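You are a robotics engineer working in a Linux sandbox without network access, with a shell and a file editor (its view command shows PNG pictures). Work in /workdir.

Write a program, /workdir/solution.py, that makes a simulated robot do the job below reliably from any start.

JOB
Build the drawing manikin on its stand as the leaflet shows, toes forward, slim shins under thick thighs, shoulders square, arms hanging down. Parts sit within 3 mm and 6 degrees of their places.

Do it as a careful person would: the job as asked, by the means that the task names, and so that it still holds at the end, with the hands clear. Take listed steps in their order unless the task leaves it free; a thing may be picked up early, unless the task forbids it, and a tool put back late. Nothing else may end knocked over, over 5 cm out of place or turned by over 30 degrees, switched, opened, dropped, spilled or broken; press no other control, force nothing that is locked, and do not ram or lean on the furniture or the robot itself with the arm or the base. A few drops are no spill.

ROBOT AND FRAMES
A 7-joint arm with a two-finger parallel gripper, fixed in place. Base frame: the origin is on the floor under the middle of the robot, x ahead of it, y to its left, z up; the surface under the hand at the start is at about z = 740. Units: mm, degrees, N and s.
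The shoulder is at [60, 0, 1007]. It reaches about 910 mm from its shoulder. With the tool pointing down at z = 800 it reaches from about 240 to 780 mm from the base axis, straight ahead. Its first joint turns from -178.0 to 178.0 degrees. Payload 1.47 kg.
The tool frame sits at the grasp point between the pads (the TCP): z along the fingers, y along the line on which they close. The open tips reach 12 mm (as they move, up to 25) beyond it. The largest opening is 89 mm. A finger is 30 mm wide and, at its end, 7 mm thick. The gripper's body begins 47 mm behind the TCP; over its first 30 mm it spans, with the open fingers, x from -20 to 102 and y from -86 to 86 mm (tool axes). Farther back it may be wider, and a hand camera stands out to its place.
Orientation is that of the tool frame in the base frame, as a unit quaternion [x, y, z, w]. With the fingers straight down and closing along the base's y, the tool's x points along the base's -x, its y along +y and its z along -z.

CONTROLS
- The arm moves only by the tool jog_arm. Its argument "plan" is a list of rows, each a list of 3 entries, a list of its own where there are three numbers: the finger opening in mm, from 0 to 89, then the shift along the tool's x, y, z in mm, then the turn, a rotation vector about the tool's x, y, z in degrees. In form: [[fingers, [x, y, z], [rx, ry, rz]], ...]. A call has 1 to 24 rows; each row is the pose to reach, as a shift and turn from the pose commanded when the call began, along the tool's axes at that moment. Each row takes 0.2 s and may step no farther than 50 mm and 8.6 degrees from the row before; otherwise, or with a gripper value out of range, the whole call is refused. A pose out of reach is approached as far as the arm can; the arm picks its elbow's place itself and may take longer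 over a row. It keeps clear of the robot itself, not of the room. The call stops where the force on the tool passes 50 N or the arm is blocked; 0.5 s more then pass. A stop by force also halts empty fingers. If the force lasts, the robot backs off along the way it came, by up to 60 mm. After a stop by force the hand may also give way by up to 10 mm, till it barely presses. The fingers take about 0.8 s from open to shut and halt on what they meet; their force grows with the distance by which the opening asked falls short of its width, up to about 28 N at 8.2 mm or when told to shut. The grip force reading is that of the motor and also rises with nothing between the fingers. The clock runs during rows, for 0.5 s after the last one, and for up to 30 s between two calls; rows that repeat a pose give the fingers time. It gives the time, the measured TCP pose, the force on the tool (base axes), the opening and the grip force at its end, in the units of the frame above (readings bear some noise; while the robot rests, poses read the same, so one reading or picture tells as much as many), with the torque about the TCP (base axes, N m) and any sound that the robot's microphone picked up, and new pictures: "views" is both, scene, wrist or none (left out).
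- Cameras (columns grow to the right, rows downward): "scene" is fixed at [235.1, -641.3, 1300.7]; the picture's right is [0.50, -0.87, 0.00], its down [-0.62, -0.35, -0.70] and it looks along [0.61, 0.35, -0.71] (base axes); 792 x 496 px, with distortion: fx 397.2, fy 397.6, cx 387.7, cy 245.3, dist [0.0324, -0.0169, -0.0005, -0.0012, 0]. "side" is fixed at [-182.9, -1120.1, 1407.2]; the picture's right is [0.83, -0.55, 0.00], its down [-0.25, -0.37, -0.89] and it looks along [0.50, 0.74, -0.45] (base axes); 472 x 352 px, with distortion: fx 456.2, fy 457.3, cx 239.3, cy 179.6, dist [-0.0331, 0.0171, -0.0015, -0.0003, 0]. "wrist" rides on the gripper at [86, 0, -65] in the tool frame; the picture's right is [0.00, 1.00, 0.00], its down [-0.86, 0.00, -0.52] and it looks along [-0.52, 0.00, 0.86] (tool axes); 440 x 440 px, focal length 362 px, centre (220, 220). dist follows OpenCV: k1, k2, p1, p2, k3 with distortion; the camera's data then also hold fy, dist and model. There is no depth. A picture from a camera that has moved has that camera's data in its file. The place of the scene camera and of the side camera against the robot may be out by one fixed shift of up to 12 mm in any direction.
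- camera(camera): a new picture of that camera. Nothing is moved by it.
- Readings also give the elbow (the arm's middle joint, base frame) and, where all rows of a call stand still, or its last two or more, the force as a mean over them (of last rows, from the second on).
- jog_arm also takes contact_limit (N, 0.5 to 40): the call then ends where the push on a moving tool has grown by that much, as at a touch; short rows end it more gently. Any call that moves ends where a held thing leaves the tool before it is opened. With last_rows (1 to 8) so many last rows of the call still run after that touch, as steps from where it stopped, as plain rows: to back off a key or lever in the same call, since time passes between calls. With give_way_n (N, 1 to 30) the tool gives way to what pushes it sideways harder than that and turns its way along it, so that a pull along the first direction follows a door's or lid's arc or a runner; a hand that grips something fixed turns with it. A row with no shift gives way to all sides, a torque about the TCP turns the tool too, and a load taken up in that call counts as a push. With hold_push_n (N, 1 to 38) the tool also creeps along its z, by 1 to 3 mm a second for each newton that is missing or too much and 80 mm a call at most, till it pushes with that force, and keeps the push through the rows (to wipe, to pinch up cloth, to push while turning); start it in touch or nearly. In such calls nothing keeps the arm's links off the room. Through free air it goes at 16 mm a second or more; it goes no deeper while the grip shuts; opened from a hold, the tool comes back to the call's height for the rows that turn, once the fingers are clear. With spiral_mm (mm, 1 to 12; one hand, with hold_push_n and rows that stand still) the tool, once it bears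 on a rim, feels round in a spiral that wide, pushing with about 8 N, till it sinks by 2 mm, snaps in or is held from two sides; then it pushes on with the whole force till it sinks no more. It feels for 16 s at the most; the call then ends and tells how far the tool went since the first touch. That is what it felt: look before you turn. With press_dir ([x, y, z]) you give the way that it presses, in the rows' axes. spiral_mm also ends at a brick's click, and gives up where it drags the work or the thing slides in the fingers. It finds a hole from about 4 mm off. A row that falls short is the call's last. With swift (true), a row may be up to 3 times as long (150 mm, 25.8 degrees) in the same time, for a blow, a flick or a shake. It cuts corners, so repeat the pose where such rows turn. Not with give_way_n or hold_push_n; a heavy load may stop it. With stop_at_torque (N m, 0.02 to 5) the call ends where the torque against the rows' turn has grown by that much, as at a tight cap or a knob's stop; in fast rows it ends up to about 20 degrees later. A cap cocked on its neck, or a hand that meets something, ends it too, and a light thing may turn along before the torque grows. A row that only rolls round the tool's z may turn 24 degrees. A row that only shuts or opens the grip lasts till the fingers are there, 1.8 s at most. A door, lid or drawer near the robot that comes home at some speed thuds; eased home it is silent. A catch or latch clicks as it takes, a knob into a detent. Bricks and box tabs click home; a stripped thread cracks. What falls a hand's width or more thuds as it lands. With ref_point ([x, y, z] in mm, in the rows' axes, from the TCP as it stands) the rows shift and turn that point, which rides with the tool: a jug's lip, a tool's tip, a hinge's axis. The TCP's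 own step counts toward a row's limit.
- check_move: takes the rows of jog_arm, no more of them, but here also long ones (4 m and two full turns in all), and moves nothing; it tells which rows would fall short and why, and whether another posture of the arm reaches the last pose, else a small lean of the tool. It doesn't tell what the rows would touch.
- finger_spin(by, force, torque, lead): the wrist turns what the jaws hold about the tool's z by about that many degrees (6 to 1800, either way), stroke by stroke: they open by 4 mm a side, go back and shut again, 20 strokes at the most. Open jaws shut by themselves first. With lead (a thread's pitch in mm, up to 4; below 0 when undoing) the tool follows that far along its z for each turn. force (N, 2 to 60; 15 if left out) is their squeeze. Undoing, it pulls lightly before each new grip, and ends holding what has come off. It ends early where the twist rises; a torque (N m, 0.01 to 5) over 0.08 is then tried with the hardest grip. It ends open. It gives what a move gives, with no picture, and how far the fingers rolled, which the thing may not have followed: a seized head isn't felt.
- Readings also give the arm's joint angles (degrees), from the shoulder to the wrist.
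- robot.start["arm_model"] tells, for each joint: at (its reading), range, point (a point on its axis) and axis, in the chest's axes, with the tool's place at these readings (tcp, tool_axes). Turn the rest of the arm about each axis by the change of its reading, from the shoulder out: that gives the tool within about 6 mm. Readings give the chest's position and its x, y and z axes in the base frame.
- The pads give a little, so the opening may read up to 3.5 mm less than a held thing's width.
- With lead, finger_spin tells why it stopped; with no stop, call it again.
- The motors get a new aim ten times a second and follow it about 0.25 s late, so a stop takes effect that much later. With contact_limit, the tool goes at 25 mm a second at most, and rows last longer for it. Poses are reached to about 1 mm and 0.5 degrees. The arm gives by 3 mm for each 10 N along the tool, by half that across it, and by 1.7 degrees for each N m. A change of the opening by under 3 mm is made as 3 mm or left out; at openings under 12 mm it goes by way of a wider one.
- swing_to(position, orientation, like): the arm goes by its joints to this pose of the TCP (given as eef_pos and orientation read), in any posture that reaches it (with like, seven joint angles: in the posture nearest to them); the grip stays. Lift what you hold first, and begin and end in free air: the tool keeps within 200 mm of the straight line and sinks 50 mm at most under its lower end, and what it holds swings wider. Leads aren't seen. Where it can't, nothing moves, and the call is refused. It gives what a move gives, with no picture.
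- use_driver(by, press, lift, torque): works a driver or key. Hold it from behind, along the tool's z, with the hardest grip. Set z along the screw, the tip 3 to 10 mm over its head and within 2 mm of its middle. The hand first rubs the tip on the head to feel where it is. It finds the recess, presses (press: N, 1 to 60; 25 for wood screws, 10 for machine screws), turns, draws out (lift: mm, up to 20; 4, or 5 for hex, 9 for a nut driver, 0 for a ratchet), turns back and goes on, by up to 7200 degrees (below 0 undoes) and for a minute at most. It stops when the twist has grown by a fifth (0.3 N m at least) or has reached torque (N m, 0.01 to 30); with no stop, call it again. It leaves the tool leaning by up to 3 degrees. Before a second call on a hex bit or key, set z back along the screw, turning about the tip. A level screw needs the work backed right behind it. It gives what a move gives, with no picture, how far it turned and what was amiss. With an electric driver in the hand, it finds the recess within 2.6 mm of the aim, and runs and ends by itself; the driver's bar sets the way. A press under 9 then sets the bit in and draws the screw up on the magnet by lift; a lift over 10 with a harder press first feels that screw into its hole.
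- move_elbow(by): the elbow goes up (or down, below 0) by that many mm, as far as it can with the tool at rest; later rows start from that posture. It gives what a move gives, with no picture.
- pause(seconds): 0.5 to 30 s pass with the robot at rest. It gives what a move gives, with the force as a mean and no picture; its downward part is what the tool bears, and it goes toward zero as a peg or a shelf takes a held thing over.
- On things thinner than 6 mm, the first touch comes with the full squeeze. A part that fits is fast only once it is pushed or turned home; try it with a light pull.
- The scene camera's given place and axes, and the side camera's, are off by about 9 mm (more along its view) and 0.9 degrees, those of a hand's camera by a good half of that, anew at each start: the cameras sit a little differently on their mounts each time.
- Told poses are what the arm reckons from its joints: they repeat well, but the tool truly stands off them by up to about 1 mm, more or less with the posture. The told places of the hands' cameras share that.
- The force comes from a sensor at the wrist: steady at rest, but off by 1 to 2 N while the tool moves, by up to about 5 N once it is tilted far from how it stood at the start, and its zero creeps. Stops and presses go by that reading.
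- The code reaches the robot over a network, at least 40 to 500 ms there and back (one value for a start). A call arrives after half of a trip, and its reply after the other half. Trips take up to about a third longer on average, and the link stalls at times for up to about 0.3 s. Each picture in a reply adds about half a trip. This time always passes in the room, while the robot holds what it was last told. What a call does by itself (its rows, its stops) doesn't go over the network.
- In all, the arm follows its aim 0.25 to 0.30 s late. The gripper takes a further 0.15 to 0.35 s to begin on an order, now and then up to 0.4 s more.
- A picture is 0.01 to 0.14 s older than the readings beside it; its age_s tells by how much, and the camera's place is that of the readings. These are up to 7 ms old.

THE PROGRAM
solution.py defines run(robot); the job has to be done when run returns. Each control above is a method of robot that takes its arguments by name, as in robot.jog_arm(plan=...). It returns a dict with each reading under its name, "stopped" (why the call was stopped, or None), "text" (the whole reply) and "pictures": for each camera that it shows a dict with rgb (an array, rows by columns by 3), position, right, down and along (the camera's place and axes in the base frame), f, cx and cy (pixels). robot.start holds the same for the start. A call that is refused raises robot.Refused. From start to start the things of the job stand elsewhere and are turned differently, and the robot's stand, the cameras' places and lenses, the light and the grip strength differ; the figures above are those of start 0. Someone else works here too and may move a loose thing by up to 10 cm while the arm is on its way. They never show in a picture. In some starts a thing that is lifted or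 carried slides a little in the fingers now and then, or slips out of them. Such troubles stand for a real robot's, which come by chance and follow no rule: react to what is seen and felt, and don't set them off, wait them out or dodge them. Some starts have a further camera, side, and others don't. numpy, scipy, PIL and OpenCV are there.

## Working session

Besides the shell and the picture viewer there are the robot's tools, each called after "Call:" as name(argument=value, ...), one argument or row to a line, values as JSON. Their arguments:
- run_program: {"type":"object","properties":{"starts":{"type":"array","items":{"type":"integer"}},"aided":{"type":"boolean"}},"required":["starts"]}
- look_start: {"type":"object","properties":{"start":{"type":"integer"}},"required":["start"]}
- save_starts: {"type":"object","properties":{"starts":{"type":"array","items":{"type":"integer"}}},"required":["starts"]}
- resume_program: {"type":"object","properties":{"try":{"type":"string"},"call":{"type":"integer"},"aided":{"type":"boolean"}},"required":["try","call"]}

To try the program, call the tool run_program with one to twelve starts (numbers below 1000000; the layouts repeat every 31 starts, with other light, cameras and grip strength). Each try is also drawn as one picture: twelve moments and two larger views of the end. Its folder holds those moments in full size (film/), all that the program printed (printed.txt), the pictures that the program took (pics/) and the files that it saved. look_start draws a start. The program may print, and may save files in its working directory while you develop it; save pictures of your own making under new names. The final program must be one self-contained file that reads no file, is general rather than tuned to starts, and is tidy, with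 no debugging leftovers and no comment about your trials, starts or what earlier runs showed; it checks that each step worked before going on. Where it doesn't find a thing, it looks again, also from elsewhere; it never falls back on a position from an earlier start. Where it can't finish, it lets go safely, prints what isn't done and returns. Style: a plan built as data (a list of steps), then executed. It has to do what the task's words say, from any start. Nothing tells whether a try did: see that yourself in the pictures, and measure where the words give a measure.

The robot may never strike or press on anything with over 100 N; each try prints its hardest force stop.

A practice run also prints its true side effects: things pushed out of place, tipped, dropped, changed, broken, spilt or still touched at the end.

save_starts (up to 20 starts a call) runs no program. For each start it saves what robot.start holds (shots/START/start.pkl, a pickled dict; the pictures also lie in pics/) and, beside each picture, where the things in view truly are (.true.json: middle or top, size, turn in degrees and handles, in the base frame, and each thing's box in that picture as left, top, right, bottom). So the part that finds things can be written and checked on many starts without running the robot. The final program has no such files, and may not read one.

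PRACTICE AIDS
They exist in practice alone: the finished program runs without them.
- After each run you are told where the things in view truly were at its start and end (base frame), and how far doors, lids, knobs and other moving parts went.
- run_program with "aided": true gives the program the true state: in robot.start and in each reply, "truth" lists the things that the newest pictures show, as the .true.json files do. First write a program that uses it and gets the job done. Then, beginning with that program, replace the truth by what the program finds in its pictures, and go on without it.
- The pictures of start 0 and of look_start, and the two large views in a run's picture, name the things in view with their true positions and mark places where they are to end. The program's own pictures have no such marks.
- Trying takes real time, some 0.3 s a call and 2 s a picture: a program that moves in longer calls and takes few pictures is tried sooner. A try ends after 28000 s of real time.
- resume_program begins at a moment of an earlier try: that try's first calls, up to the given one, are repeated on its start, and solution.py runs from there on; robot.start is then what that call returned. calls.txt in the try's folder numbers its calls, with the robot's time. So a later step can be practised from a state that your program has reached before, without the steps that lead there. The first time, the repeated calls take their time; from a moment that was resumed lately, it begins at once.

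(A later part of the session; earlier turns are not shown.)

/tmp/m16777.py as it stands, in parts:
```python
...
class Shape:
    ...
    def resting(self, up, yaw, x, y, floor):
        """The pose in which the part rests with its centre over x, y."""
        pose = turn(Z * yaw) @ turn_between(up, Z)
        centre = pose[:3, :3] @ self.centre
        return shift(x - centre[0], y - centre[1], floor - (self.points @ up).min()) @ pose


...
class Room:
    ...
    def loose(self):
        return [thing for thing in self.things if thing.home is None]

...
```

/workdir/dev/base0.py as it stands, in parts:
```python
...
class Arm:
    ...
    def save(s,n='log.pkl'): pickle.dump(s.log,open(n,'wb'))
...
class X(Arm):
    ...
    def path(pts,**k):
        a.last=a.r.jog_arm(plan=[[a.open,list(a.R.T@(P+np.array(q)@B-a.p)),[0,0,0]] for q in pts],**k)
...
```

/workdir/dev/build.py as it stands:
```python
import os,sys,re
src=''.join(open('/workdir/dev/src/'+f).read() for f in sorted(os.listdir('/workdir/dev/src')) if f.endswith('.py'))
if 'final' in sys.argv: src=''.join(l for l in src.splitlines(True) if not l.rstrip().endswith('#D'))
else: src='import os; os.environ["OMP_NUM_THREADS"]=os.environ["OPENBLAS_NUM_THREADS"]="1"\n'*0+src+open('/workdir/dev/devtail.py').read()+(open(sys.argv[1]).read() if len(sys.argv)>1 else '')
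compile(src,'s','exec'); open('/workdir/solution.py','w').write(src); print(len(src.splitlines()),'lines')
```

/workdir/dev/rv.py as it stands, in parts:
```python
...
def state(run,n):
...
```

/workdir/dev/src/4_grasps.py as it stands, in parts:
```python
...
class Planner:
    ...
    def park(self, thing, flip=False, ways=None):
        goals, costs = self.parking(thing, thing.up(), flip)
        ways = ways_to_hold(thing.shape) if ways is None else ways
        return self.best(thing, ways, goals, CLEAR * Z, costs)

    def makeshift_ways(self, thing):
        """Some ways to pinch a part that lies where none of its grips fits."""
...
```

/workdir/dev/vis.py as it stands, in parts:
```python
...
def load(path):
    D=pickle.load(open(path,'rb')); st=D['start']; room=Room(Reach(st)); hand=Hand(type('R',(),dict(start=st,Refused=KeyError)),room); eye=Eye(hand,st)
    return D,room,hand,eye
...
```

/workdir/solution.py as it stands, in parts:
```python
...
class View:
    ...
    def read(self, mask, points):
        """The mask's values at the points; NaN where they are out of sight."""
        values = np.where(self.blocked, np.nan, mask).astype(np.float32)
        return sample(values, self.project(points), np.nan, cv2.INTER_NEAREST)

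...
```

Call:
run_program(
  starts=[6001,6002,6003,6004,6005,6006],
  aided=true,
)

```text
start 6001: the program ran to its end; ended at 1954 s after 915 calls; force stops 0; side effects: none; picture: runs/056_start6001/film.png
truly, at the start (base frame, mm): manikin stand middle [309.0, 257.0, 774.0], turned -128.0 degrees; manikin foot middle [267.0, 437.0, 757.0], turned 32.0 degrees; manikin shin middle [325.0, 575.0, 791.0], turned 18.0 degrees; manikin thigh middle [374.0, 341.0, 795.0], turned -69.0 degrees; manikin foot middle [561.0, 325.0, 757.0], turned 47.0 degrees; manikin shin middle [569.0, 113.0, 791.0], turned 22.0 degrees; manikin thigh middle [674.0, 31.0, 795.0], turned 79.0 degrees; manikin hips middle [274.0, 600.0, 783.0], turned -136.0 degrees; manikin waist ball middle [117.0, 406.0, 759.0], turned 149.0 degrees; manikin chest middle [538.0, 213.0, 787.0], turned -155.0 degrees; manikin head middle [335.0, 132.0, 775.0], turned -140.0 degrees; manikin arm middle [157.0, 521.0, 757.0], turned 137.0 degrees; manikin arm middle [719.0, -11.0, 757.0], turned -43.0 degrees; manikin work board middle [437.0, 254.0, 750.0], turned -43.0 degrees
truly, at the end (base frame, mm): manikin stand middle [309.0, 256.0, 774.0], turned -128.0 degrees; manikin foot middle [287.0, 248.0, 777.0], turned -127.0 degrees; manikin shin middle [297.0, 240.0, 827.0], turned -73.0 degrees; manikin thigh middle [321.0, 272.0, 901.0], turned -69.0 degrees; manikin foot middle [312.0, 280.0, 777.0], turned -127.0 degrees; manikin shin middle [321.0, 272.0, 827.0], turned -95.0 degrees; manikin thigh middle [297.0, 241.0, 901.0], turned 121.0 degrees; manikin hips middle [309.0, 256.0, 967.0], turned -127.0 degrees; manikin waist ball middle [309.0, 256.0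, 977.0], turned -171.0 degrees; manikin chest middle [309.0, 257.0, 1025.0], turned -128.0 degrees; manikin head middle [309.0, 256.0, 1075.0], turned 162.0 degrees; manikin arm middle [289.0, 231.0, 975.0], turned -128.0 degrees; manikin arm middle [328.0, 282.0, 975.0], turned 52.0 degrees; manikin work board middle [437.0, 254.0, 750.0], turned -43.0 degrees; manikin leaflet middle [639.0, 508.0, 873.0], turned -46.0 degrees
head: the head does not go on its pin
built

start 6002: the program ran to its end; ended at 1347 s after 788 calls; force stops 0; side effects: none; picture: runs/056_start6002/film.png
truly, at the start (base frame, mm): manikin stand middle [426.0, 229.0, 774.0], turned 60.0 degrees; manikin foot middle [142.0, 467.0, 757.0], turned -115.0 degrees; manikin shin middle [631.0, 310.0, 791.0], turned -82.0 degrees; manikin thigh middle [473.0, 333.0, 795.0], turned -121.0 degrees; manikin foot middle [674.0, -32.0, 757.0], turned 123.0 degrees; manikin shin middle [568.0, 92.0, 791.0], turned 11.0 degrees; manikin thigh middle [550.0, 270.0, 795.0], turned -95.0 degrees; manikin hips middle [232.0, 330.0, 783.0], turned -160.0 degrees; manikin waist ball middle [377.0, 535.0, 759.0], turned -111.0 degrees; manikin chest middle [706.0, 228.0, 787.0], turned 162.0 degrees; manikin head middle [672.0, 63.0, 775.0], turned 157.0 degrees; manikin arm middle [227.0, 535.0, 757.0], turned 135.0 degrees; manikin arm middle [775.0, -10.0, 757.0], turned -45.0 degrees; manikin work board middle [500.0, 261.0, 750.0], turned -45.0 degrees
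truly, at the end (base frame, mm): manikin stand middle [426.0, 228.0, 774.0], turned 35.0 degrees; manikin foot middle [436.0, 250.0, 777.0], turned -145.0 degrees; manikin shin middle [410.0, 217.0, 827.0], turned 29.0 degrees; manikin thigh middle [443.0, 240.0, 901.0], turned -148.0 degrees; manikin foot middle [403.0, 227.0, 777.0], turned -145.0 degrees; manikin shin middle [443.0, 240.0, 827.0], turned 72.0 degrees; manikin thigh middle [410.0, 217.0, 901.0], turned 158.0 degrees; manikin hips middle [426.0, 228.0, 967.0], turned 35.0 degrees; manikin waist ball middle [426.0, 228.0, 977.0], turned -148.0 degrees; manikin chest middle [427.0, 228.0, 1025.0], turned 34.0 degrees; manikin head middle [427.0, 228.0, 1075.0], turned -69.0 degrees; manikin arm middle [453.0, 246.0, 975.0], turned 34.0 degrees; manikin arm middle [400.0, 210.0, 975.0], turned -146.0 degrees; manikin work board middle [500.0, 261.0, 750.0], turned -45.0 degrees
right foot: the fingers missed the foot
built

start 6003: the program ran to its end; ended at 1300 s after 698 calls; force stops 0; side effects: none; picture: runs/056_start6003/film.png
truly, at the start (base frame, mm): manikin stand middle [351.0, 386.0, 774.0], turned 147.0 degrees; manikin foot middle [614.0, 400.0, 757.0], turned -140.0 degrees; manikin shin middle [531.0, 360.0, 791.0], turned 69.0 degrees; manikin thigh middle [372.0, 553.0, 795.0], turned 150.0 degrees; manikin foot middle [456.0, 325.0, 757.0], turned 71.0 degrees; manikin shin middle [777.0, 327.0, 791.0], turned 168.0 degrees; manikin thigh middle [551.0, 203.0, 795.0], turned 75.0 degrees; manikin hips middle [258.0, 470.0, 783.0], turned -25.0 degrees; manikin waist ball middle [443.0, 541.0, 759.0], turned 171.0 degrees; manikin chest middle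 [622.0, 265.0, 787.0], turned -103.0 degrees; manikin head middle [656.0, 443.0, 775.0], turned -67.0 degrees; manikin arm middle [194.0, 724.0, 757.0], turned 134.0 degrees; manikin arm middle [729.0, 166.0, 757.0], turned -46.0 degrees
truly, at the end (base frame, mm): manikin stand middle [353.0, 384.0, 774.0], turned 67.0 degrees; manikin foot middle [350.0, 407.0, 777.0], turned -114.0 degrees; manikin shin middle [345.0, 366.0, 827.0], turned 37.0 degrees; manikin thigh middle [345.0, 366.0, 901.0], turned 70.0 degrees; manikin foot middle [334.0, 370.0, 777.0], turned -113.0 degrees; manikin shin middle [361.0, 403.0, 827.0], turned 26.0 degrees; manikin thigh middle [361.0, 403.0, 901.0], turned -99.0 degrees; manikin hips middle [353.0, 384.0, 967.0], turned -114.0 degrees; manikin waist ball middle [353.0, 384.0, 977.0], turned -81.0 degrees; manikin chest middle [353.0, 384.0, 1025.0], turned 65.0 degrees; manikin head middle [353.0, 384.0, 1075.0], turned 20.0 degrees; manikin arm middle [367.0, 413.0, 975.0], turned 64.0 degrees; manikin arm middle [339.0, 355.0, 975.0], turned -114.0 degrees; manikin work board middle [460.0, 444.0, 750.0], turned -46.0 degrees
left arm: the arm slipped in the fingers
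built

start 6004: the program ran to its end; ended at 1246 s after 689 calls; force stops 0; side effects: none; picture: runs/056_start6004/film.png
truly, at the start (base frame, mm): manikin stand middle [519.0, 417.0, 774.0], turned -79.0 degrees; manikin foot middle [378.0, 222.0, 755.0], turned 157.0 degrees; manikin shin middle [444.0, 259.0, 791.0], turned 165.0 degrees; manikin thigh middle [598.0, 301.0, 795.0], turned -142.0 degrees; manikin foot middle [745.0, 288.0, 757.0], turned 9.0 degrees; manikin shin middle [674.0, 195.0, 791.0], turned 79.0 degrees; manikin thigh middle [518.0, 103.0, 795.0], turned -135.0 degrees; manikin hips middle [359.0, 578.0, 783.0], turned 141.0 degrees; manikin waist ball middle [470.0, 561.0, 759.0], turned 159.0 degrees; manikin chest middle [813.0, 193.0, 787.0], turned 88.0 degrees; manikin head middle [595.0, 97.0, 775.0], turned 152.0 degrees; manikin arm middle [214.0, 625.0, 757.0], turned 135.0 degrees; manikin arm middle [761.0, 79.0, 757.0], turned -45.0 degrees; manikin work board middle [486.0, 351.0, 750.0], turned -45.0 degrees; manikin leaflet middle [626.0, 609.0, 873.0], turned -43.0 degrees
truly, at the end (base frame, mm): manikin stand middle [519.0, 417.0, 774.0], turned -94.0 degrees; manikin foot middle [506.0, 398.0, 777.0], turned -93.0 degrees; manikin shin middle [518.0, 397.0, 827.0], turned 114.0 degrees; manikin thigh middle [518.0, 397.0, 901.0], turned -127.0 degrees; manikin foot middle [508.0, 437.0, 777.0], turned -93.0 degrees; manikin shin middle [520.0, 437.0, 827.0], turned 87.0 degrees; manikin thigh middle [521.0, 437.0, 901.0], turned 144.0 degrees; manikin hips middle [519.0, 417.0, 967.0], turned -93.0 degrees; manikin waist ball middle [519.0, 417.0, 977.0], turned 68.0 degrees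; manikin chest middle [519.0, 417.0, 1025.0], turned 87.0 degrees; manikin head middle [519.0, 416.0, 1075.0], turned -127.0 degrees; manikin arm middle [521.0, 449.0, 975.0], turned 87.0 degrees; manikin arm middle [518.0, 385.0, 975.0], turned -91.0 degrees; manikin work board middle [486.0, 351.0, 750.0], turned -45.0 degrees; manikin leaflet middle [626.0, 609.0, 873.0], turned -43.0 degrees
built

start 6005: the program ran to its end; ended at 1687 s after 853 calls; force stops 0; side effects: none; picture: runs/056_start6005/film.png
truly, at the start (base frame, mm): manikin stand middle [306.0, 221.0, 774.0], turned -88.0 degrees; manikin foot middle [208.0, 500.0, 757.0], turned -12.0 degrees; manikin shin middle [482.0, 388.0, 791.0], turned -116.0 degrees; manikin thigh middle [404.0, 305.0, 795.0], turned -58.0 degrees; manikin foot middle [715.0, 14.0, 757.0], turned 139.0 degrees; manikin shin middle [477.0, 228.0, 791.0], turned 13.0 degrees; manikin thigh middle [512.0, -29.0, 795.0], turned 70.0 degrees; manikin hips middle [354.0, 413.0, 783.0], turned -161.0 degrees; manikin waist ball middle [272.0, 620.0, 759.0], turned 71.0 degrees; manikin chest middle [579.0, 112.0, 787.0], turned -139.0 degrees; manikin head middle [597.0, -49.0, 775.0], turned 72.0 degrees; manikin arm middle [119.0, 583.0, 757.0], turned 135.0 degrees; manikin arm middle [663.0, 34.0, 757.0], turned -45.0 degrees; manikin work board middle [390.0, 308.0, 750.0], turned -45.0 degrees; manikin leaflet middle [649.0, 500.0, 873.0], turned -34.0 degrees
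truly, at the end (base frame, mm): manikin stand middle [307.0, 221.0, 774.0], turned -138.0 degrees; manikin foot middle [284.0, 217.0, 777.0], turned -137.0 degrees; manikin shin middle [292.0, 208.0, 827.0], turned -107.0 degrees; manikin thigh middle [292.0, 208.0, 901.0], turned -81.0 degrees; manikin foot middle [314.0, 244.0, 777.0], turned -139.0 degrees; manikin shin middle [321.0, 235.0, 827.0], turned 121.0 degrees; manikin thigh middle [322.0, 235.0, 901.0], turned -45.0 degrees; manikin hips middle [307.0, 221.0, 967.0], turned 42.0 degrees; manikin waist ball middle [307.0, 221.0, 977.0], turned 85.0 degrees; manikin chest middle [307.0, 221.0, 1025.0], turned 42.0 degrees; manikin head middle [307.0, 221.0, 1075.0], turned 179.0 degrees; manikin arm middle [283.0, 200.0, 975.0], turned -138.0 degrees; manikin arm middle [330.0, 242.0, 975.0], turned 42.0 degrees; manikin work board middle [390.0, 308.0, 750.0], turned -45.0 degrees
left thigh: the thigh slipped in the fingers
right thigh: the thigh sits badly in the fingers
built

start 6006: the program ran to its end; ended at 1539 s after 765 calls; force stops 0; side effects: none; picture: runs/056_start6006/film.png
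truly, at the start (base frame, mm): manikin stand middle [416.0, 346.0, 774.0], turned 2.0 degrees; manikin foot middle [273.0, 578.0, 757.0], turned 179.0 degrees; manikin shin middle [120.0, 404.0, 782.0], turned 12.0 degrees; manikin thigh middle [240.0, 416.0, 795.0], turned -147.0 degrees; manikin foot middle [687.0, 202.0, 757.0], turned -154.0 degrees; manikin shin middle [715.0, 283.0, 791.0], turned 105.0 degrees; manikin thigh middle [641.0, 105.0, 795.0], turned -165.0 degrees; manikin hips middle [347.0, 485.0, 783.0], turned -155.0 degrees; manikin waist ball middle [144.0, 481.0, 759.0], turned 123.0 degrees; manikin chest middle [549.0, 294.0, 787.0], turned -106.0 degrees; manikin head middle [617.0, -10.0, 775.0], turned 176.0 degrees; manikin arm middle [151.0, 631.0, 757.0], turned 135.0 degrees; manikin arm middle [695.0, 82.0, 757.0], turned -45.0 degrees; manikin work board middle [422.0, 356.0, 750.0], turned -45.0 degrees; manikin leaflet middle [570.0, 613.0, 873.0], turned -43.0 degrees
truly, at the end (base frame, mm): manikin stand middle [416.0, 347.0, 774.0], turned 22.0 degrees; manikin foot middle [439.0, 343.0, 777.0], turned 22.0 degrees; manikin shin middle [434.0, 354.0, 827.0], turned 164.0 degrees; manikin thigh middle [397.0, 339.0, 901.0], turned -115.0 degrees; manikin foot middle [401.0, 328.0, 777.0], turned 23.0 degrees; manikin shin middle [397.0, 339.0, 827.0], turned 109.0 degrees; manikin thigh middle [434.0, 354.0, 901.0], turned 7.0 degrees; manikin hips middle [416.0, 347.0, 967.0], turned 22.0 degrees; manikin waist ball middle [416.0, 347.0, 977.0], turned 127.0 degrees; manikin chest middle [416.0, 347.0, 1025.0], turned 22.0 degrees; manikin head middle [417.0, 347.0, 1075.0], turned 157.0 degrees; manikin arm middle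 [387.0, 334.0, 975.0], turned -159.0 degrees; manikin arm middle [446.0, 358.0, 975.0], turned 22.0 degrees; manikin work board middle [422.0, 356.0, 750.0], turned -45.0 degrees
built
```

```bash
cd /workdir/runs; for s in 6001 6002 6003 6004 6005 6006; do echo == $s; cut -c1-200 056_start$s/notes.txt | grep "HARNESS\|TROUBLE\|nudge\|leaflet\| take \|parked\|patch\|askew" | awk '{ if ($3=="take" && $5+0<100) next; print }'; done
```

```text
== 6001
 248  18 leaflet [  0.03 223.    -9.     0.     0.    -2.  ] 0.92 [-289 -181]
 272  18 HARNESS shin 119.77
 301  19 take shin 119.77 15 [  12.57   -0.     58.12 -178.46    0.     23.49] [ 0.26 -0.42 -0.  ] 0.99 137.00
 356  19 HARNESS laid shin [ 33.7  181.03  19.65   7.05 -85.96  16.6 ]
 360  19 HARNESS waist ball 113.66
 434  20 HARNESS laid waist ball [149.7  174.6   18.2    7.32 -89.22  16.27]
 460  20 HARNESS head 135.14
 497  21 take head 135.14 6 [   5.15   -8.91   44.29 -128.75   74.33   53.33] [-0.19 -0.09  0.  ] 0.98 111.00
 548  21 HARNESS laid head [-112.21  164.55   29.73  -13.64  -74.96   -7.95]
 561  22 HARNESS done
 678  36 askew (head [374.43 341.39 788.24] [ 0.07 -0.14  0.99] 0.00 -23.00)
 743  40 leaflet [  0.03 223.    -9.     0.     0.    -2.  ] 0.90 [-289 -181]
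 770  43 patch 132 head [485.42 517.23 754.43] [ 0.92 -0.11  0.37] 0.53 0.70
 787  43 askew (head [484.85 511.97 761.98] [ 0.46  0.33 -0.82] 1.00 441.00)
1327  63 take shin 213.02 67.36 [  2.53 -23.75  49.88 -68.15 -75.09 -62.49] [0.08 0.31 0.17] 1.00 97.00
1376  65 parked [ 0. -0.  1.] 1.00
2039 101 take head 190.28 31.25 [-10.53 -18.23  25.   -46.72  80.93  46.72] [-0.2  -0.45 -0.  ] 1.00 97.00
2820 111 TROUBLE the head does not go on its pin
3084 129 patch 125 head [494.21 140.73 764.13] [ 0.98 -0.09  0.2 ] 0.37 0.49
3102 129 askew (head [495.16 137.13 771.29] [ 0.44  0.38 -0.82] 1.00 466.00)
3142 130 take head 141.09 15 [ -0.   -14.55  25.   -69.28  69.28  69.28] [ 0.2  -0.66  0.02] 1.00 109.00
== 6002
 223  18 leaflet [ -0.33 200.03  -9.     0.     0.    -9.6 ] 0.87 [-334 -154]
 266  18 HARNESS thigh inf
 301  18 HARNESS head inf
 306  18 HARNESS foot 171.04
 353  19 take foot 171.04 91.25 [  -0.    -14.     31.92 -110.4   110.4    29.58] [ 0.29 -0.33  0.  ] 1.00 90.00
 396  19 HARNESS laid foot [  7.62 174.04  14.39 -59.93 -78.11  81.55]
 405  20 HARNESS done
 567  38 leaflet [ -0.33 200.03  -9.     0.     0.    -8.8 ] 0.87 [-331 -148]
 728  49 take foot 205.20 140.50 [  -3.45  -11.5    24.89   -0.   -165.     -0.  ] [0.17 0.78 0.11] 0.87 56.00
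 740  49 TROUBLE the fingers missed the foot
 910  67 leaflet [ -0.17 201.01  -9.     0.     0.    -8.8 ] 0.90 [-334 -163]
 993  70 parked [ 0. -0.  1.] 1.00
1032  71 take foot 1199.20 51.49 [ -2.09  -1.78 -19.36  26.43  33.87 -85.87] [-0.77 -0.31  0.1 ] 1.00 80.00
1091  73 parked [ 0.01  0.39 -0.92] 1.00
1112  74 take foot 337.57 91.25 [ -0.    10.45  -7.8   58.11  58.11 -75.73] [-0.61  0.49  0.05] 1.00 74.00
1167  76 parked [ 0. -0.  1.] 0.97
== 6003
 249  18 leaflet [  0.03 209.    -9.     0.     0.     0.8 ] 0.90 [-313 -193]
 297  18 HARNESS thigh inf
 331  18 HARNESS head inf
 340  18 HARNESS foot inf
 388  19 HARNESS done
1721  96 take arm 154.07 66.25 [ -0.   -23.24  45.   -69.28 -69.28 -69.28] [-1.87  2.14  0.4 ] 1.00 180.00
1753  97 TROUBLE the arm slipped in the fingers
2153 119 take arm 146.94 66.25 [  0.    23.24  45.    69.28 -69.28  69.28] [-0.05 -0.46  0.12] 1.00 171.00
2219 121 parked [-0.03  1.    0.03] 1.00
== 6004
 245  18 leaflet [ -0.03 187.    -9.     0.     0.     2.4 ] 0.90 [-322 -160]
 312  22 leaflet [  0. 186.  -9.   0.   0.   2.] 0.89 [-319 -181]
 326  22 HARNESS waist ball inf
 362  22 HARNESS thigh inf
 374  22 HARNESS chest inf
 419  23 HARNESS done
 582  41 leaflet [  0. 186.  -9.   0.   0.   2.] 0.89 [-319 -166]
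 669  47 take foot 117.25 67.50 [  -0.    -10.     29.18 -127.28  127.28    0.  ] [ 0.03 -0.56  0.12] 1.00 83.00
 772  52 take foot 178.62 139.25 [  -0.    -19.     30.58 -127.28  127.28    0.  ] [-0.35 -0.18  0.  ] 1.00 83.00
1993 110 take arm 184.53 66.25 [ -6.02 -22.45  73.   -80.18 -61.52 -80.18] [-2.1   2.27  0.06] 1.00 196.00
== 6005
 257  18 leaflet [  0.19 209.02  -9.     0.     0.    10.4 ] 0.88 [-211 -142]
 299  18 HARNESS shin 193.67
 339  19 take shin 193.67 31.25 [  2.54   1.47  69.09 161.14  43.18 -43.18] [ 0.03 -0.08  0.  ] 0.98 138.00
 401  19 HARNESS laid shin [ -8.7  181.03  29.65 116.22 -21.15 126.58]
 407  19 HARNESS waist ball 152.94
 442  20 HARNESS trouble the fingers missed the waist ball
 467  20 HARNESS head 124.17
 501  21 take head 124.17 15 [ -0.5   -0.13  51.1  168.77  22.22 -45.22] [-0.08 -0.09 -0.  ] 1.00 120.00
 553  21 HARNESS laid head [ 111.23  172.     29.73 -108.18    5.31 -138.18]
 568  22 HARNESS done
 675  36 askew None
 736  40 leaflet [  0.19 209.02  -9.     0.     0.    10.4 ] 0.88 [-211 -142]
 765  43 patch 199 head [622.48 383.4  755.15] [ 0.97 -0.1   0.24] 0.87 0.99
1195  65 take shin 141.67 61.48 [ -2.72 -25.24  54.05 -97.71 108.14  35.38] [ 0.83 -0.04 -0.02] 1.00 73.00
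1253  67 parked [ 0. -0.  1.] 1.00
1376  74 TROUBLE the thigh slipped in the fingers
1541  91 patch 169 thigh [370.35 176.12 768.11] [0.96 0.08 0.26] 0.45 0.68
1558  91 askew (thigh [370.5  175.82 770.98] [-0.12  0.94  0.33] 0.98 602.00)
1604  95 leaflet [  0.  210.   -9.    0.    0.   10.4] 0.87 [-211 -142]
1767 105 TROUBLE the thigh sits badly in the fingers
1957 124 leaflet [  0.17 209.01  -9.     0.     0.    10.4 ] 0.88 [-211 -142]
2434 148 take head 202.51 70.25 [ 11.33 -19.63  30.76 -54.32 -94.09 -41.68] [-0.06 -0.94 -0.12] 1.00 102.00
== 6006
 269  18 leaflet [  0.03 189.    -9.     0.     0.     2.  ] 0.89 [-316 -175]
 345  22 leaflet [  0.06 188.    -9.     0.     0.     2.  ] 0.88 [-316 -175]
 354  22 HARNESS waist ball 199.46
 431  23 HARNESS laid waist ball [ 105.3   169.4    27.2  -116.58   -9.56 -116.86]
 449  23 HARNESS thigh 142.32
 477  24 take thigh 142.32 0 [   9.03   -9.03   58.37  -46.7  -112.74  -26.96] [-0.43  0.32  0.  ] 1.00 148.00
 532  24 HARNESS laid thigh [ 37.44 182.03  31.59  15.2  -83.55   7.59]
 560  24 HARNESS chest 214.62
 596  25 take chest 214.62 56.25 [   0.     11.3    55.3   100.84 -100.84   41.77] [ 0.78 -0.26  0.  ] 1.00 255.00
 652  25 HARNESS laid chest [-146.27  180.38   36.59   70.38   50.53   64.33]
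 659  26 HARNESS done
 821  44 leaflet [  0.06 188.    -9.     0.     0.     2.  ] 0.84 [-316 -181]
1075  55 take foot 114.23 69 [  -0.    -19.     27.98 -127.28  127.28    0.  ] [-0.47 -0.39  0.  ] 1.00 90.00
1602  85 take thigh 319.46 139.70 [ -8.77 -29.89  44.2  -99.33 -68.69 -58.9 ] [-0.05  0.07  0.18] 0.98 152.00
1645  87 parked [ 0. -0.  1.] 1.00
1915 102 parked [-0.   -1.   -0.01] 1.00
2049 108 take chest 306.62 44.41 [  -8.61    8.53   38.34   -9.55  128.57 -115.28] [ 0.03 -0.08 -0.08] 0.96 137.00
2106 110 parked [0.01 0.99 0.15] 0.99
2115 111 take chest 102.24 40 [  0.     7.91  46.12  80.18 -80.18  61.52] [-0.26  0.15  0.09] 1.00 219.00
```

```bash
cd /workdir/runs; cut -c1-220 056_start6001/notes.txt | grep -v " plain \| filled " | awk '$2>=100 && $2<=136' | head -120
```

```text
2021 100 after chest [ 0.24  0.1  -0.38 -0.15 -0.09  0.77] (0.47 0.79) 0.99 213.00
2021 100 STEP head
2039 101 take head 190.28 31.25 [-10.53 -18.23  25.   -46.72  80.93  46.72] [-0.2  -0.45 -0.  ] 1.00 97.00
2047 101 width 32.50 [0.12 0.08 0.04]
2083 102 load head [ 0.78  0.26  0.26 -0.15 -0.23  0.12] 0.52 0.00 6.00
2097 103 load head [ 0.82  0.2   0.29 -0.22 -0.48  0.27] 0.50 0.00 1.00
2110 104 slid
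2110 104 load head [0. 0. 0. 0. 0. 0.] 0.54 0.00 12.00
2110 104 sight 3 ((chest [-0.  0. -0. -0.  0.  0.] 0.00 0.00))
2110 104 pins [ 0.  0. 14.] 0.00
2126 104 peck [0. 0.] [ 0.02 -0.21 -6.39]
2135 104 seat 4 [ 0.6   0.4  -0.07  0.28 -0.16  0.12]
2147 105 slid
2147 105 load head [ 0.  0.  0. -0. -0.  0.] 0.53 0.00 6.00
2147 105 seated [ -3.    -6.46  -0.61 -10.24   4.43   0.03]
2178 106 slid
2178 106 load head [ 0. -0.  0. -0. -0.  0.] 0.51 0.00 3.00
2193 107 load head [-0.46 -0.07  0.45 -0.04 -0.3   0.38] 0.46 0.00 -13.00
2206 108 load head [-0.43  0.01  0.49 -0.07 -0.12 -0.09] 0.47 0.00 -8.00
2206 108 sight 3 ((chest [-0.  0. -0. -0.  0.  0.] 0.00 0.00))
2206 108 pins [ 0.  0. 14.] 0.00
2224 108 peck [0. 0.] [-0.41 -0.44 -2.39]
2240 108 peck [0. 0.] [ 0.99  0.18 -3.72]
2257 108 peck [1.5 0. ] [ 1.03 -0.43 -3.82]
2272 108 peck [-1.5  0. ] [-1.21  0.3  -3.92]
2288 108 peck [0.75 1.3 ] [ 0.13  1.57 -3.82]
2304 108 peck [-0.75 -1.3 ] [-0.58 -1.37 -3.92]
2318 108 peck [-0.75  1.3 ] [-1.37  0.72 -3.82]
2334 108 peck [ 0.75 -1.3 ] [ 1.19 -0.85 -3.62]
2348 108 peck [2.9 0. ] [ 2.25 -0.25 -3.92]
2363 108 peck [-2.9  0. ] [-2.33  0.12 -3.92]
2376 108 peck [2.35 1.7 ] [ 2.21  2.26 -3.92]
2391 108 peck [-2.35 -1.7 ] [-2.53 -1.77 -4.12]
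2409 108 peck [-2.35  1.7 ] [-2.19  1.51 -4.12]
2424 108 peck [ 2.35 -1.7 ] [ 2.   -1.74 -3.82]
2437 108 peck [0.9  2.76] [ 0.98  2.99 -3.72]
2454 108 peck [-0.9  -2.76] [-0.98 -3.34 -4.12]
2468 108 peck [-0.9   2.76] [-1.54  2.95 -3.92]
2485 108 peck [ 0.9  -2.76] [ 1.02 -2.44 -3.72]
2505 109 load head [-0.49 -0.07  0.52 -0.09 -0.2   0.07] 0.48 0.00 -5.00
2520 110 load head [-0.53 -0.11  0.54  0.01 -0.17  0.48] 0.47 0.00 -9.00
2536 111 load head [-0.5  -0.09  0.54 -0.07 -0.19  0.15] 0.46 0.00 -13.00
2536 111 sight 3 ((chest [-0.  0. -0. -0.  0.  0.] 0.00 0.00))
2536 111 pins [ 0.  0. 14.] 0.00
2556 111 peck [0. 0.] [ 0.06  0.63 -2.35]
2569 111 peck [0. 0.] [ 0.29 -0.36 -3.97]
2582 111 peck [1.5 0. ] [ 1.36  0.23 -3.77]
2596 111 peck [-1.5  0. ] [-1.59 -0.06 -3.97]
2612 111 peck [0.75 1.3 ] [ 0.76  1.2  -3.87]
2629 111 peck [-0.75 -1.3 ] [-0.92 -1.33 -3.77]
2645 111 peck [-0.75  1.3 ] [-0.2   0.7  -3.97]
2660 111 peck [ 0.75 -1.3 ] [ 0.75 -0.71 -3.87]
2675 111 peck [2.9 0. ] [ 2.33 -0.07 -3.57]
2689 111 peck [-2.9  0. ] [-2.17  0.21 -4.17]
2705 111 peck [2.35 1.7 ] [ 1.87  1.29 -3.87]
2723 111 peck [-2.35 -1.7 ] [-1.98 -0.92 -3.87]
2739 111 peck [-2.35  1.7 ] [-2.16  1.21 -3.87]
2756 111 peck [ 2.35 -1.7 ] [ 2.15 -1.76 -3.87]
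2771 111 peck [0.9  2.76] [ 0.9   2.6  -3.87]
2785 111 peck [-0.9  -2.76] [-0.42 -2.29 -3.97]
2798 111 peck [-0.9   2.76] [-1.23  2.42 -3.87]
2812 111 peck [ 0.9  -2.76] [ 1.05 -2.65 -3.97]
2820 111 TROUBLE the head does not go on its pin
2820 111 STEP free hand
2830 112 load head [-0.57 -0.09  0.63  0.04 -0.15  0.19] 0.51 0.00 3.00
2894 112 STEP overview
3084 129 patch 125 head [494.21 140.73 764.13] [ 0.98 -0.09  0.2 ] 0.37 0.49
3102 129 askew (head [495.16 137.13 771.29] [ 0.44  0.38 -0.82] 1.00 466.00)
3103 129 stock [ 1.19 -0.44  3.44  0.74  0.29  0.02] [437.42 254.24 749.  ] [ 308.93  256.6   749.     -0.      0.   -127.24] () (stand left foot right foot left shin right shin left thigh right thigh hips waist ball che
3103 129 STEP stand
3103 129 STEP upright
3103 129 STEP head
3142 130 take head 141.09 15 [ -0.   -14.55  25.   -69.28  69.28  69.28] [ 0.2  -0.66  0.02] 1.00 109.00
3154 130 width 32.50 [-0.67  0.3   0.21]
3184 131 load head [0.92 0.24 0.63 0.1  0.01 0.38] 0.56 0.00 18.00
3195 132 load head [0.95 0.24 0.62 0.11 0.07 0.41] 0.51 0.00 4.00
3207 133 load head [0.93 0.24 0.63 0.13 0.03 0.4 ] 0.55 0.00 14.00
3207 133 sight 3 ((chest [-0. -0.  0. -0. -0. -0.] 0.00 0.00))
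3207 133 pins [ 0. -0. 14.] 0.00
3220 133 peck [0. 0.] [-0.13  0.39 -6.43]
3229 133 seat 4 [-0.07  0.03 -1.15 -0.04 -0.1  -0.19]
3240 134 load head [ 0.04  0.1   0.03 -0.03  0.06 -0.18] 0.28 0.00 -34.00
3240 134 seated [-0.4  -0.45 -2.74 -0.19 -0.85 -0.15]
3263 135 after head [-0.8   3.19  0.61 -0.84  1.61  1.57] (3.69 1.82) 0.73 50.00
3263 135 STEP left arm
3275 136 take arm 61.11 16.25 [  6.02  22.45  73.    58.11 -75.73  58.11] [0.21 0.45 0.07] 1.00 167.00
3286 136 width 16.10 [ 0.3   0.45 -0.08]
```

View /workdir/runs/056_start6001/film.png

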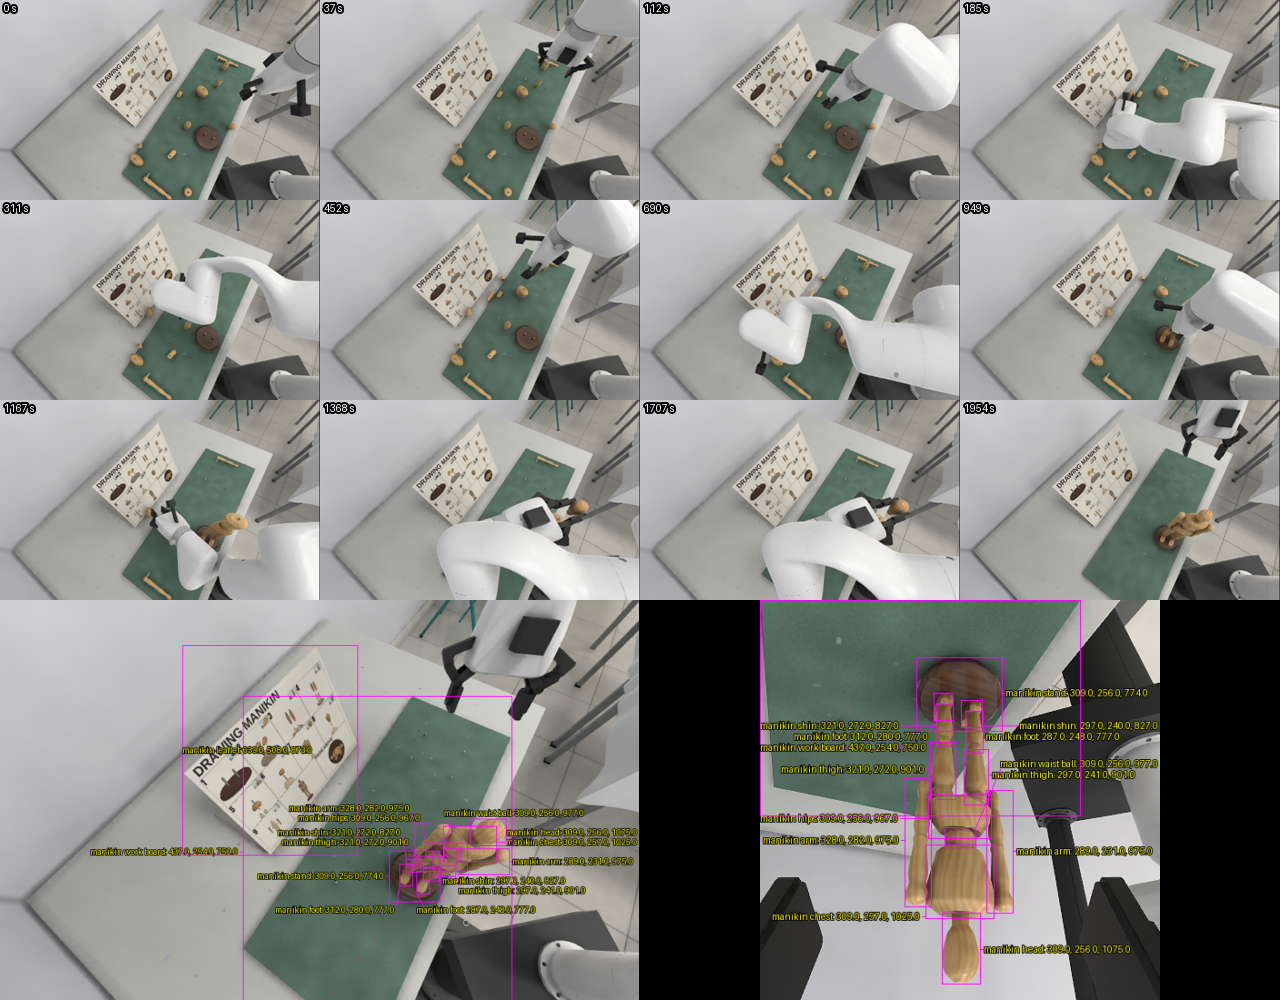

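```bash
cd /workdir/dev; cat rv.py | head -60; python - <<'E'
import pickle, numpy as np
from PIL import Image
ims=[pickle.load(open(f'/workdir/runs/056_start6001/v/{n:03d}.pkl','rb'))['pic']['rgb'] for n in (102,104,105,131,134,135)]
Image.fromarray(np.vstack([np.hstack(ims[:3]),np.hstack(ims[3:])])).save('/tmp/a.png')
E
```

```text
from vis import *
import vis,glob
def fmt(x):
    if isinstance(x, (float, np.floating)): return "%.2f" % x
    if isinstance(x, (list, tuple)): return "(" + " ".join(map(fmt, x)) + ")"
    return str(x)
vis.note=lambda *a:print(*map(fmt,a)); vis.vec=vec=lambda T:np.r_[origin(T),turn_vector(T)]
def rd(run): return run if '/' in run else glob.glob(f'/workdir/runs/{run.replace("_","_start")}')[0]
def state(run,n):
    d=rd(run); st=pickle.load(open(d+'/start.pkl','rb')); D=pickle.load(open(d+'/v/%03d.pkl'%n,'rb'))
    b=Builder(type('R',(),dict(start=st,Refused=KeyError))); r,h,s=b.room,b.hand,b.scout; e=s.eye
    r.set_board(D['board']); r.studs=D['studs']; e.error,e.white,e.vividness=D['error'],D['white'],D['vividness']; h.pose=h.aim=D['pose']; h.joints=D['joints']; h.width=D['width']; P={}
    for name,pose,home,step,held in D['things']:
        t=Thing(SHAPES[name],pose); t.home=home; r.things.append(t)
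        if step: P[step]=t
        if held: h.load=Load(t,inv(h.pose)@t.pose); h.gripped=D.get("gripped",h.load[1])
    s.parts={p.name:P[p.name] for p in PLAN if p.name in P}; r.stand=P.get('stand'); b.truth=D['truth']
    return b,e.view(D['pic'])
def getview(b,run,n):
    D=pickle.load(open(rd(run)+'/v/%03d.pkl'%n,'rb')); b.hand.width=D["width"]; b.hand.pose=D["pose"]; return b.scout.eye.view(D['pic'])
def tr(run,n,names=None):
    D=pickle.load(open(rd(run)+'/v/%03d.pkl'%n,'rb')); return [(t['name'][8:],t['centre'],t['yaw'],t['tilt']) for t in D['truth'] or [] if not names or t['name'][8:] in names]
if __name__=='__main__':
    ims=[]
    for n in map(int,sys.argv[2:]):
        b,v=state(sys.argv[1],n); im=np.ascontiguousarray(draw(b.scout.eye,v,b.room.things,S=2 if len(sys.argv)<7 else 1)); cv2.putText(im,str(n),(5,20),0,.7,(255,0,0),2); ims.append(im)
    mont(ims,2 if len(ims)<5 else 4)
```

View /tmp/a.png

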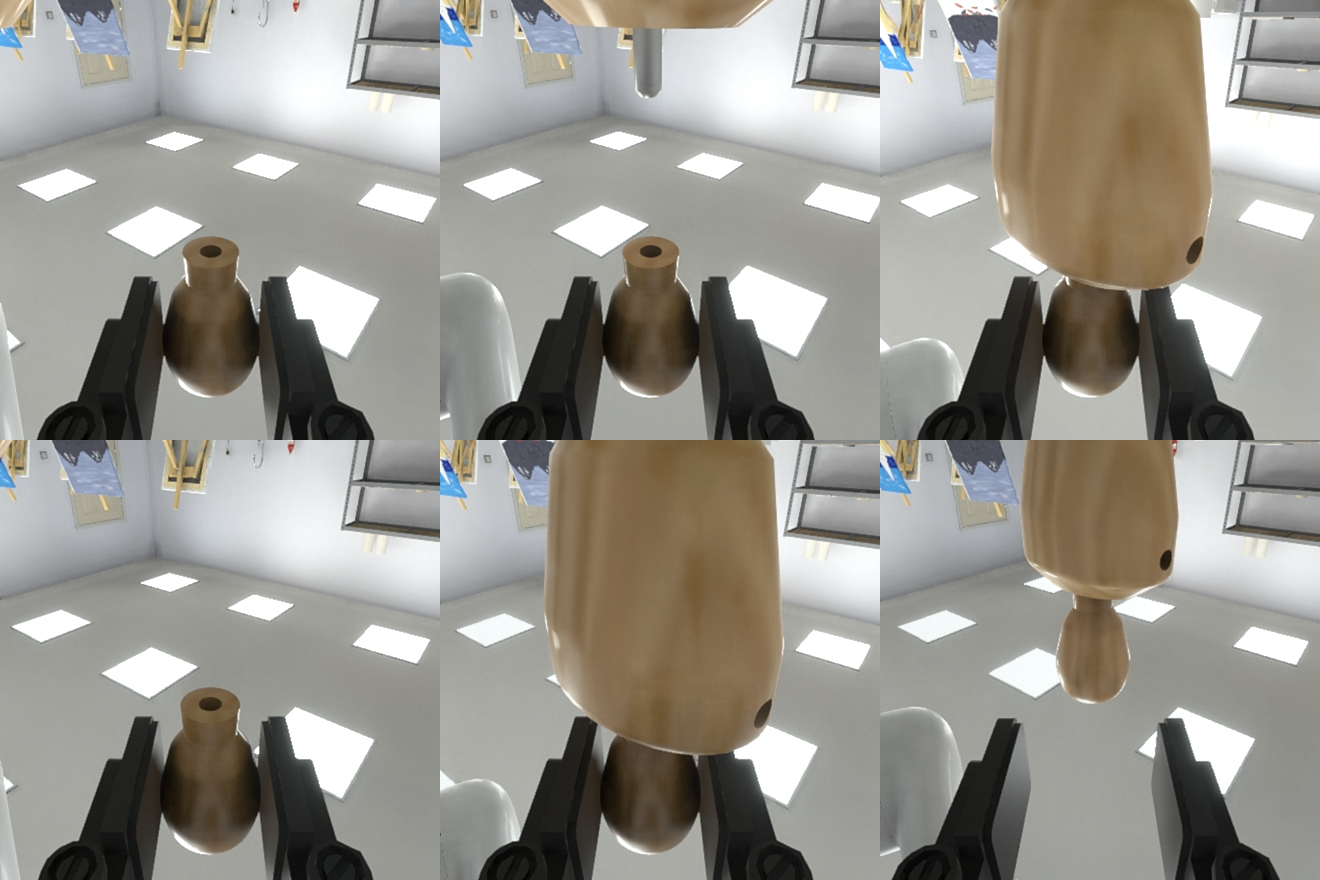

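```bash
cd /workdir/dev; rm -rf src_056; cp -r src src_056; python build.py final; cd ..; awk 'length>100{print FILENAME": "FNR}' solution.py; grep -n "note(\|#D\|pickle\|open(\|log_view\|begin(\|vec(" solution.py; python -m pyflakes solution.py 2>&1 | head; python - <<'E'
import ast,re,collections
s=open('/workdir/solution.py').read(); t=ast.parse(s)
words=collections.Counter(re.findall(r'[A-Za-z_]\w*',s))
defs=set()
for n in ast.walk(t):
    if isinstance(n,(ast.FunctionDef,ast.ClassDef)): defs.add(n.name)
    if isinstance(n,ast.Name) and isinstance(n.ctx,ast.Store): defs.add(n.id)
    if isinstance(n,ast.Attribute) and isinstance(n.ctx,ast.Store): defs.add(n.attr)
    if isinstance(n,ast.alias): defs.add(n.asname or n.name)
print([d for d in defs if words[d]<2])
# locals assigned but never read, per function
for f in ast.walk(t):
    if isinstance(f,ast.FunctionDef):
        st={n.id for n in ast.walk(f) if isinstance(n,ast.Name) and isinstance(n.ctx,ast.Store)}|{a.arg for a in f.args.args}
        ld={n.id for n in ast.walk(f) if isinstance(n,ast.Name) and isinstance(n.ctx,ast.Load)}
        u=st-ld-{'_','self'}
        if u: print(f.name,u)
E
diff <(cat dev/final_050.py) solution.py | grep -c '^[<>]'
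```

```text
2191 lines
82:    pose[..., :3, :3] = Rotation.from_rotvec(vector, degrees=True).as_matrix()
91:    return Rotation.from_matrix(pose[..., :3, :3]).as_rotvec(degrees=True)
1067:        turned = turn(Rotation.random(400, RANDOM).as_rotvec(degrees=True))
python3.13: No module named pyflakes
[]
free_hand {'step'}
take_stock {'step'}
set_stand {'step'}
set_upright {'step'}
133
```

```bash
cd /workdir/dev; python build.py >/dev/null; cat > /tmp/t1.py <<'E'
import sys,time; sys.path.insert(0,'/workdir/dev')
from rv import *
b,v=state('056_6006',45); r,p=b.room,b.planner
import traceback
for name,pos in (("shin",(1200,0)),("foot",(880,-100)),("waist ball",(150,60)),("arm",(900,300)),("hips",(870,0))):
    t=[t for t in r.loose() if t.shape.name==name][0]; old=t.pose
    t.pose=t.shape.resting(t.shape.rests[1],30,*pos,740)
    t0=time.time()
    try:
        w=p.makeshift_ways(t); g=p.park(t,False,w); print(name,len(w),g.cost,round(time.time()-t0,1))
    except Exception as e: print(name,type(e),e)
    t.pose=old
E
python /tmp/t1.py; python build.py final
```

```text
shin 0 inf 0.0
foot 150 117.10046170374274 0.9
waist ball 151 401.596986784076 10.2
arm 0 inf 0.1
hips 150 516.2620657423558 6.6
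2191 lines
```

```bash
cd /workdir; cp solution.py dev/final_057.py; md5sum solution.py
```

```text
4b29d61a26f57b2d23c20ea5d53b0ff6  solution.py
```

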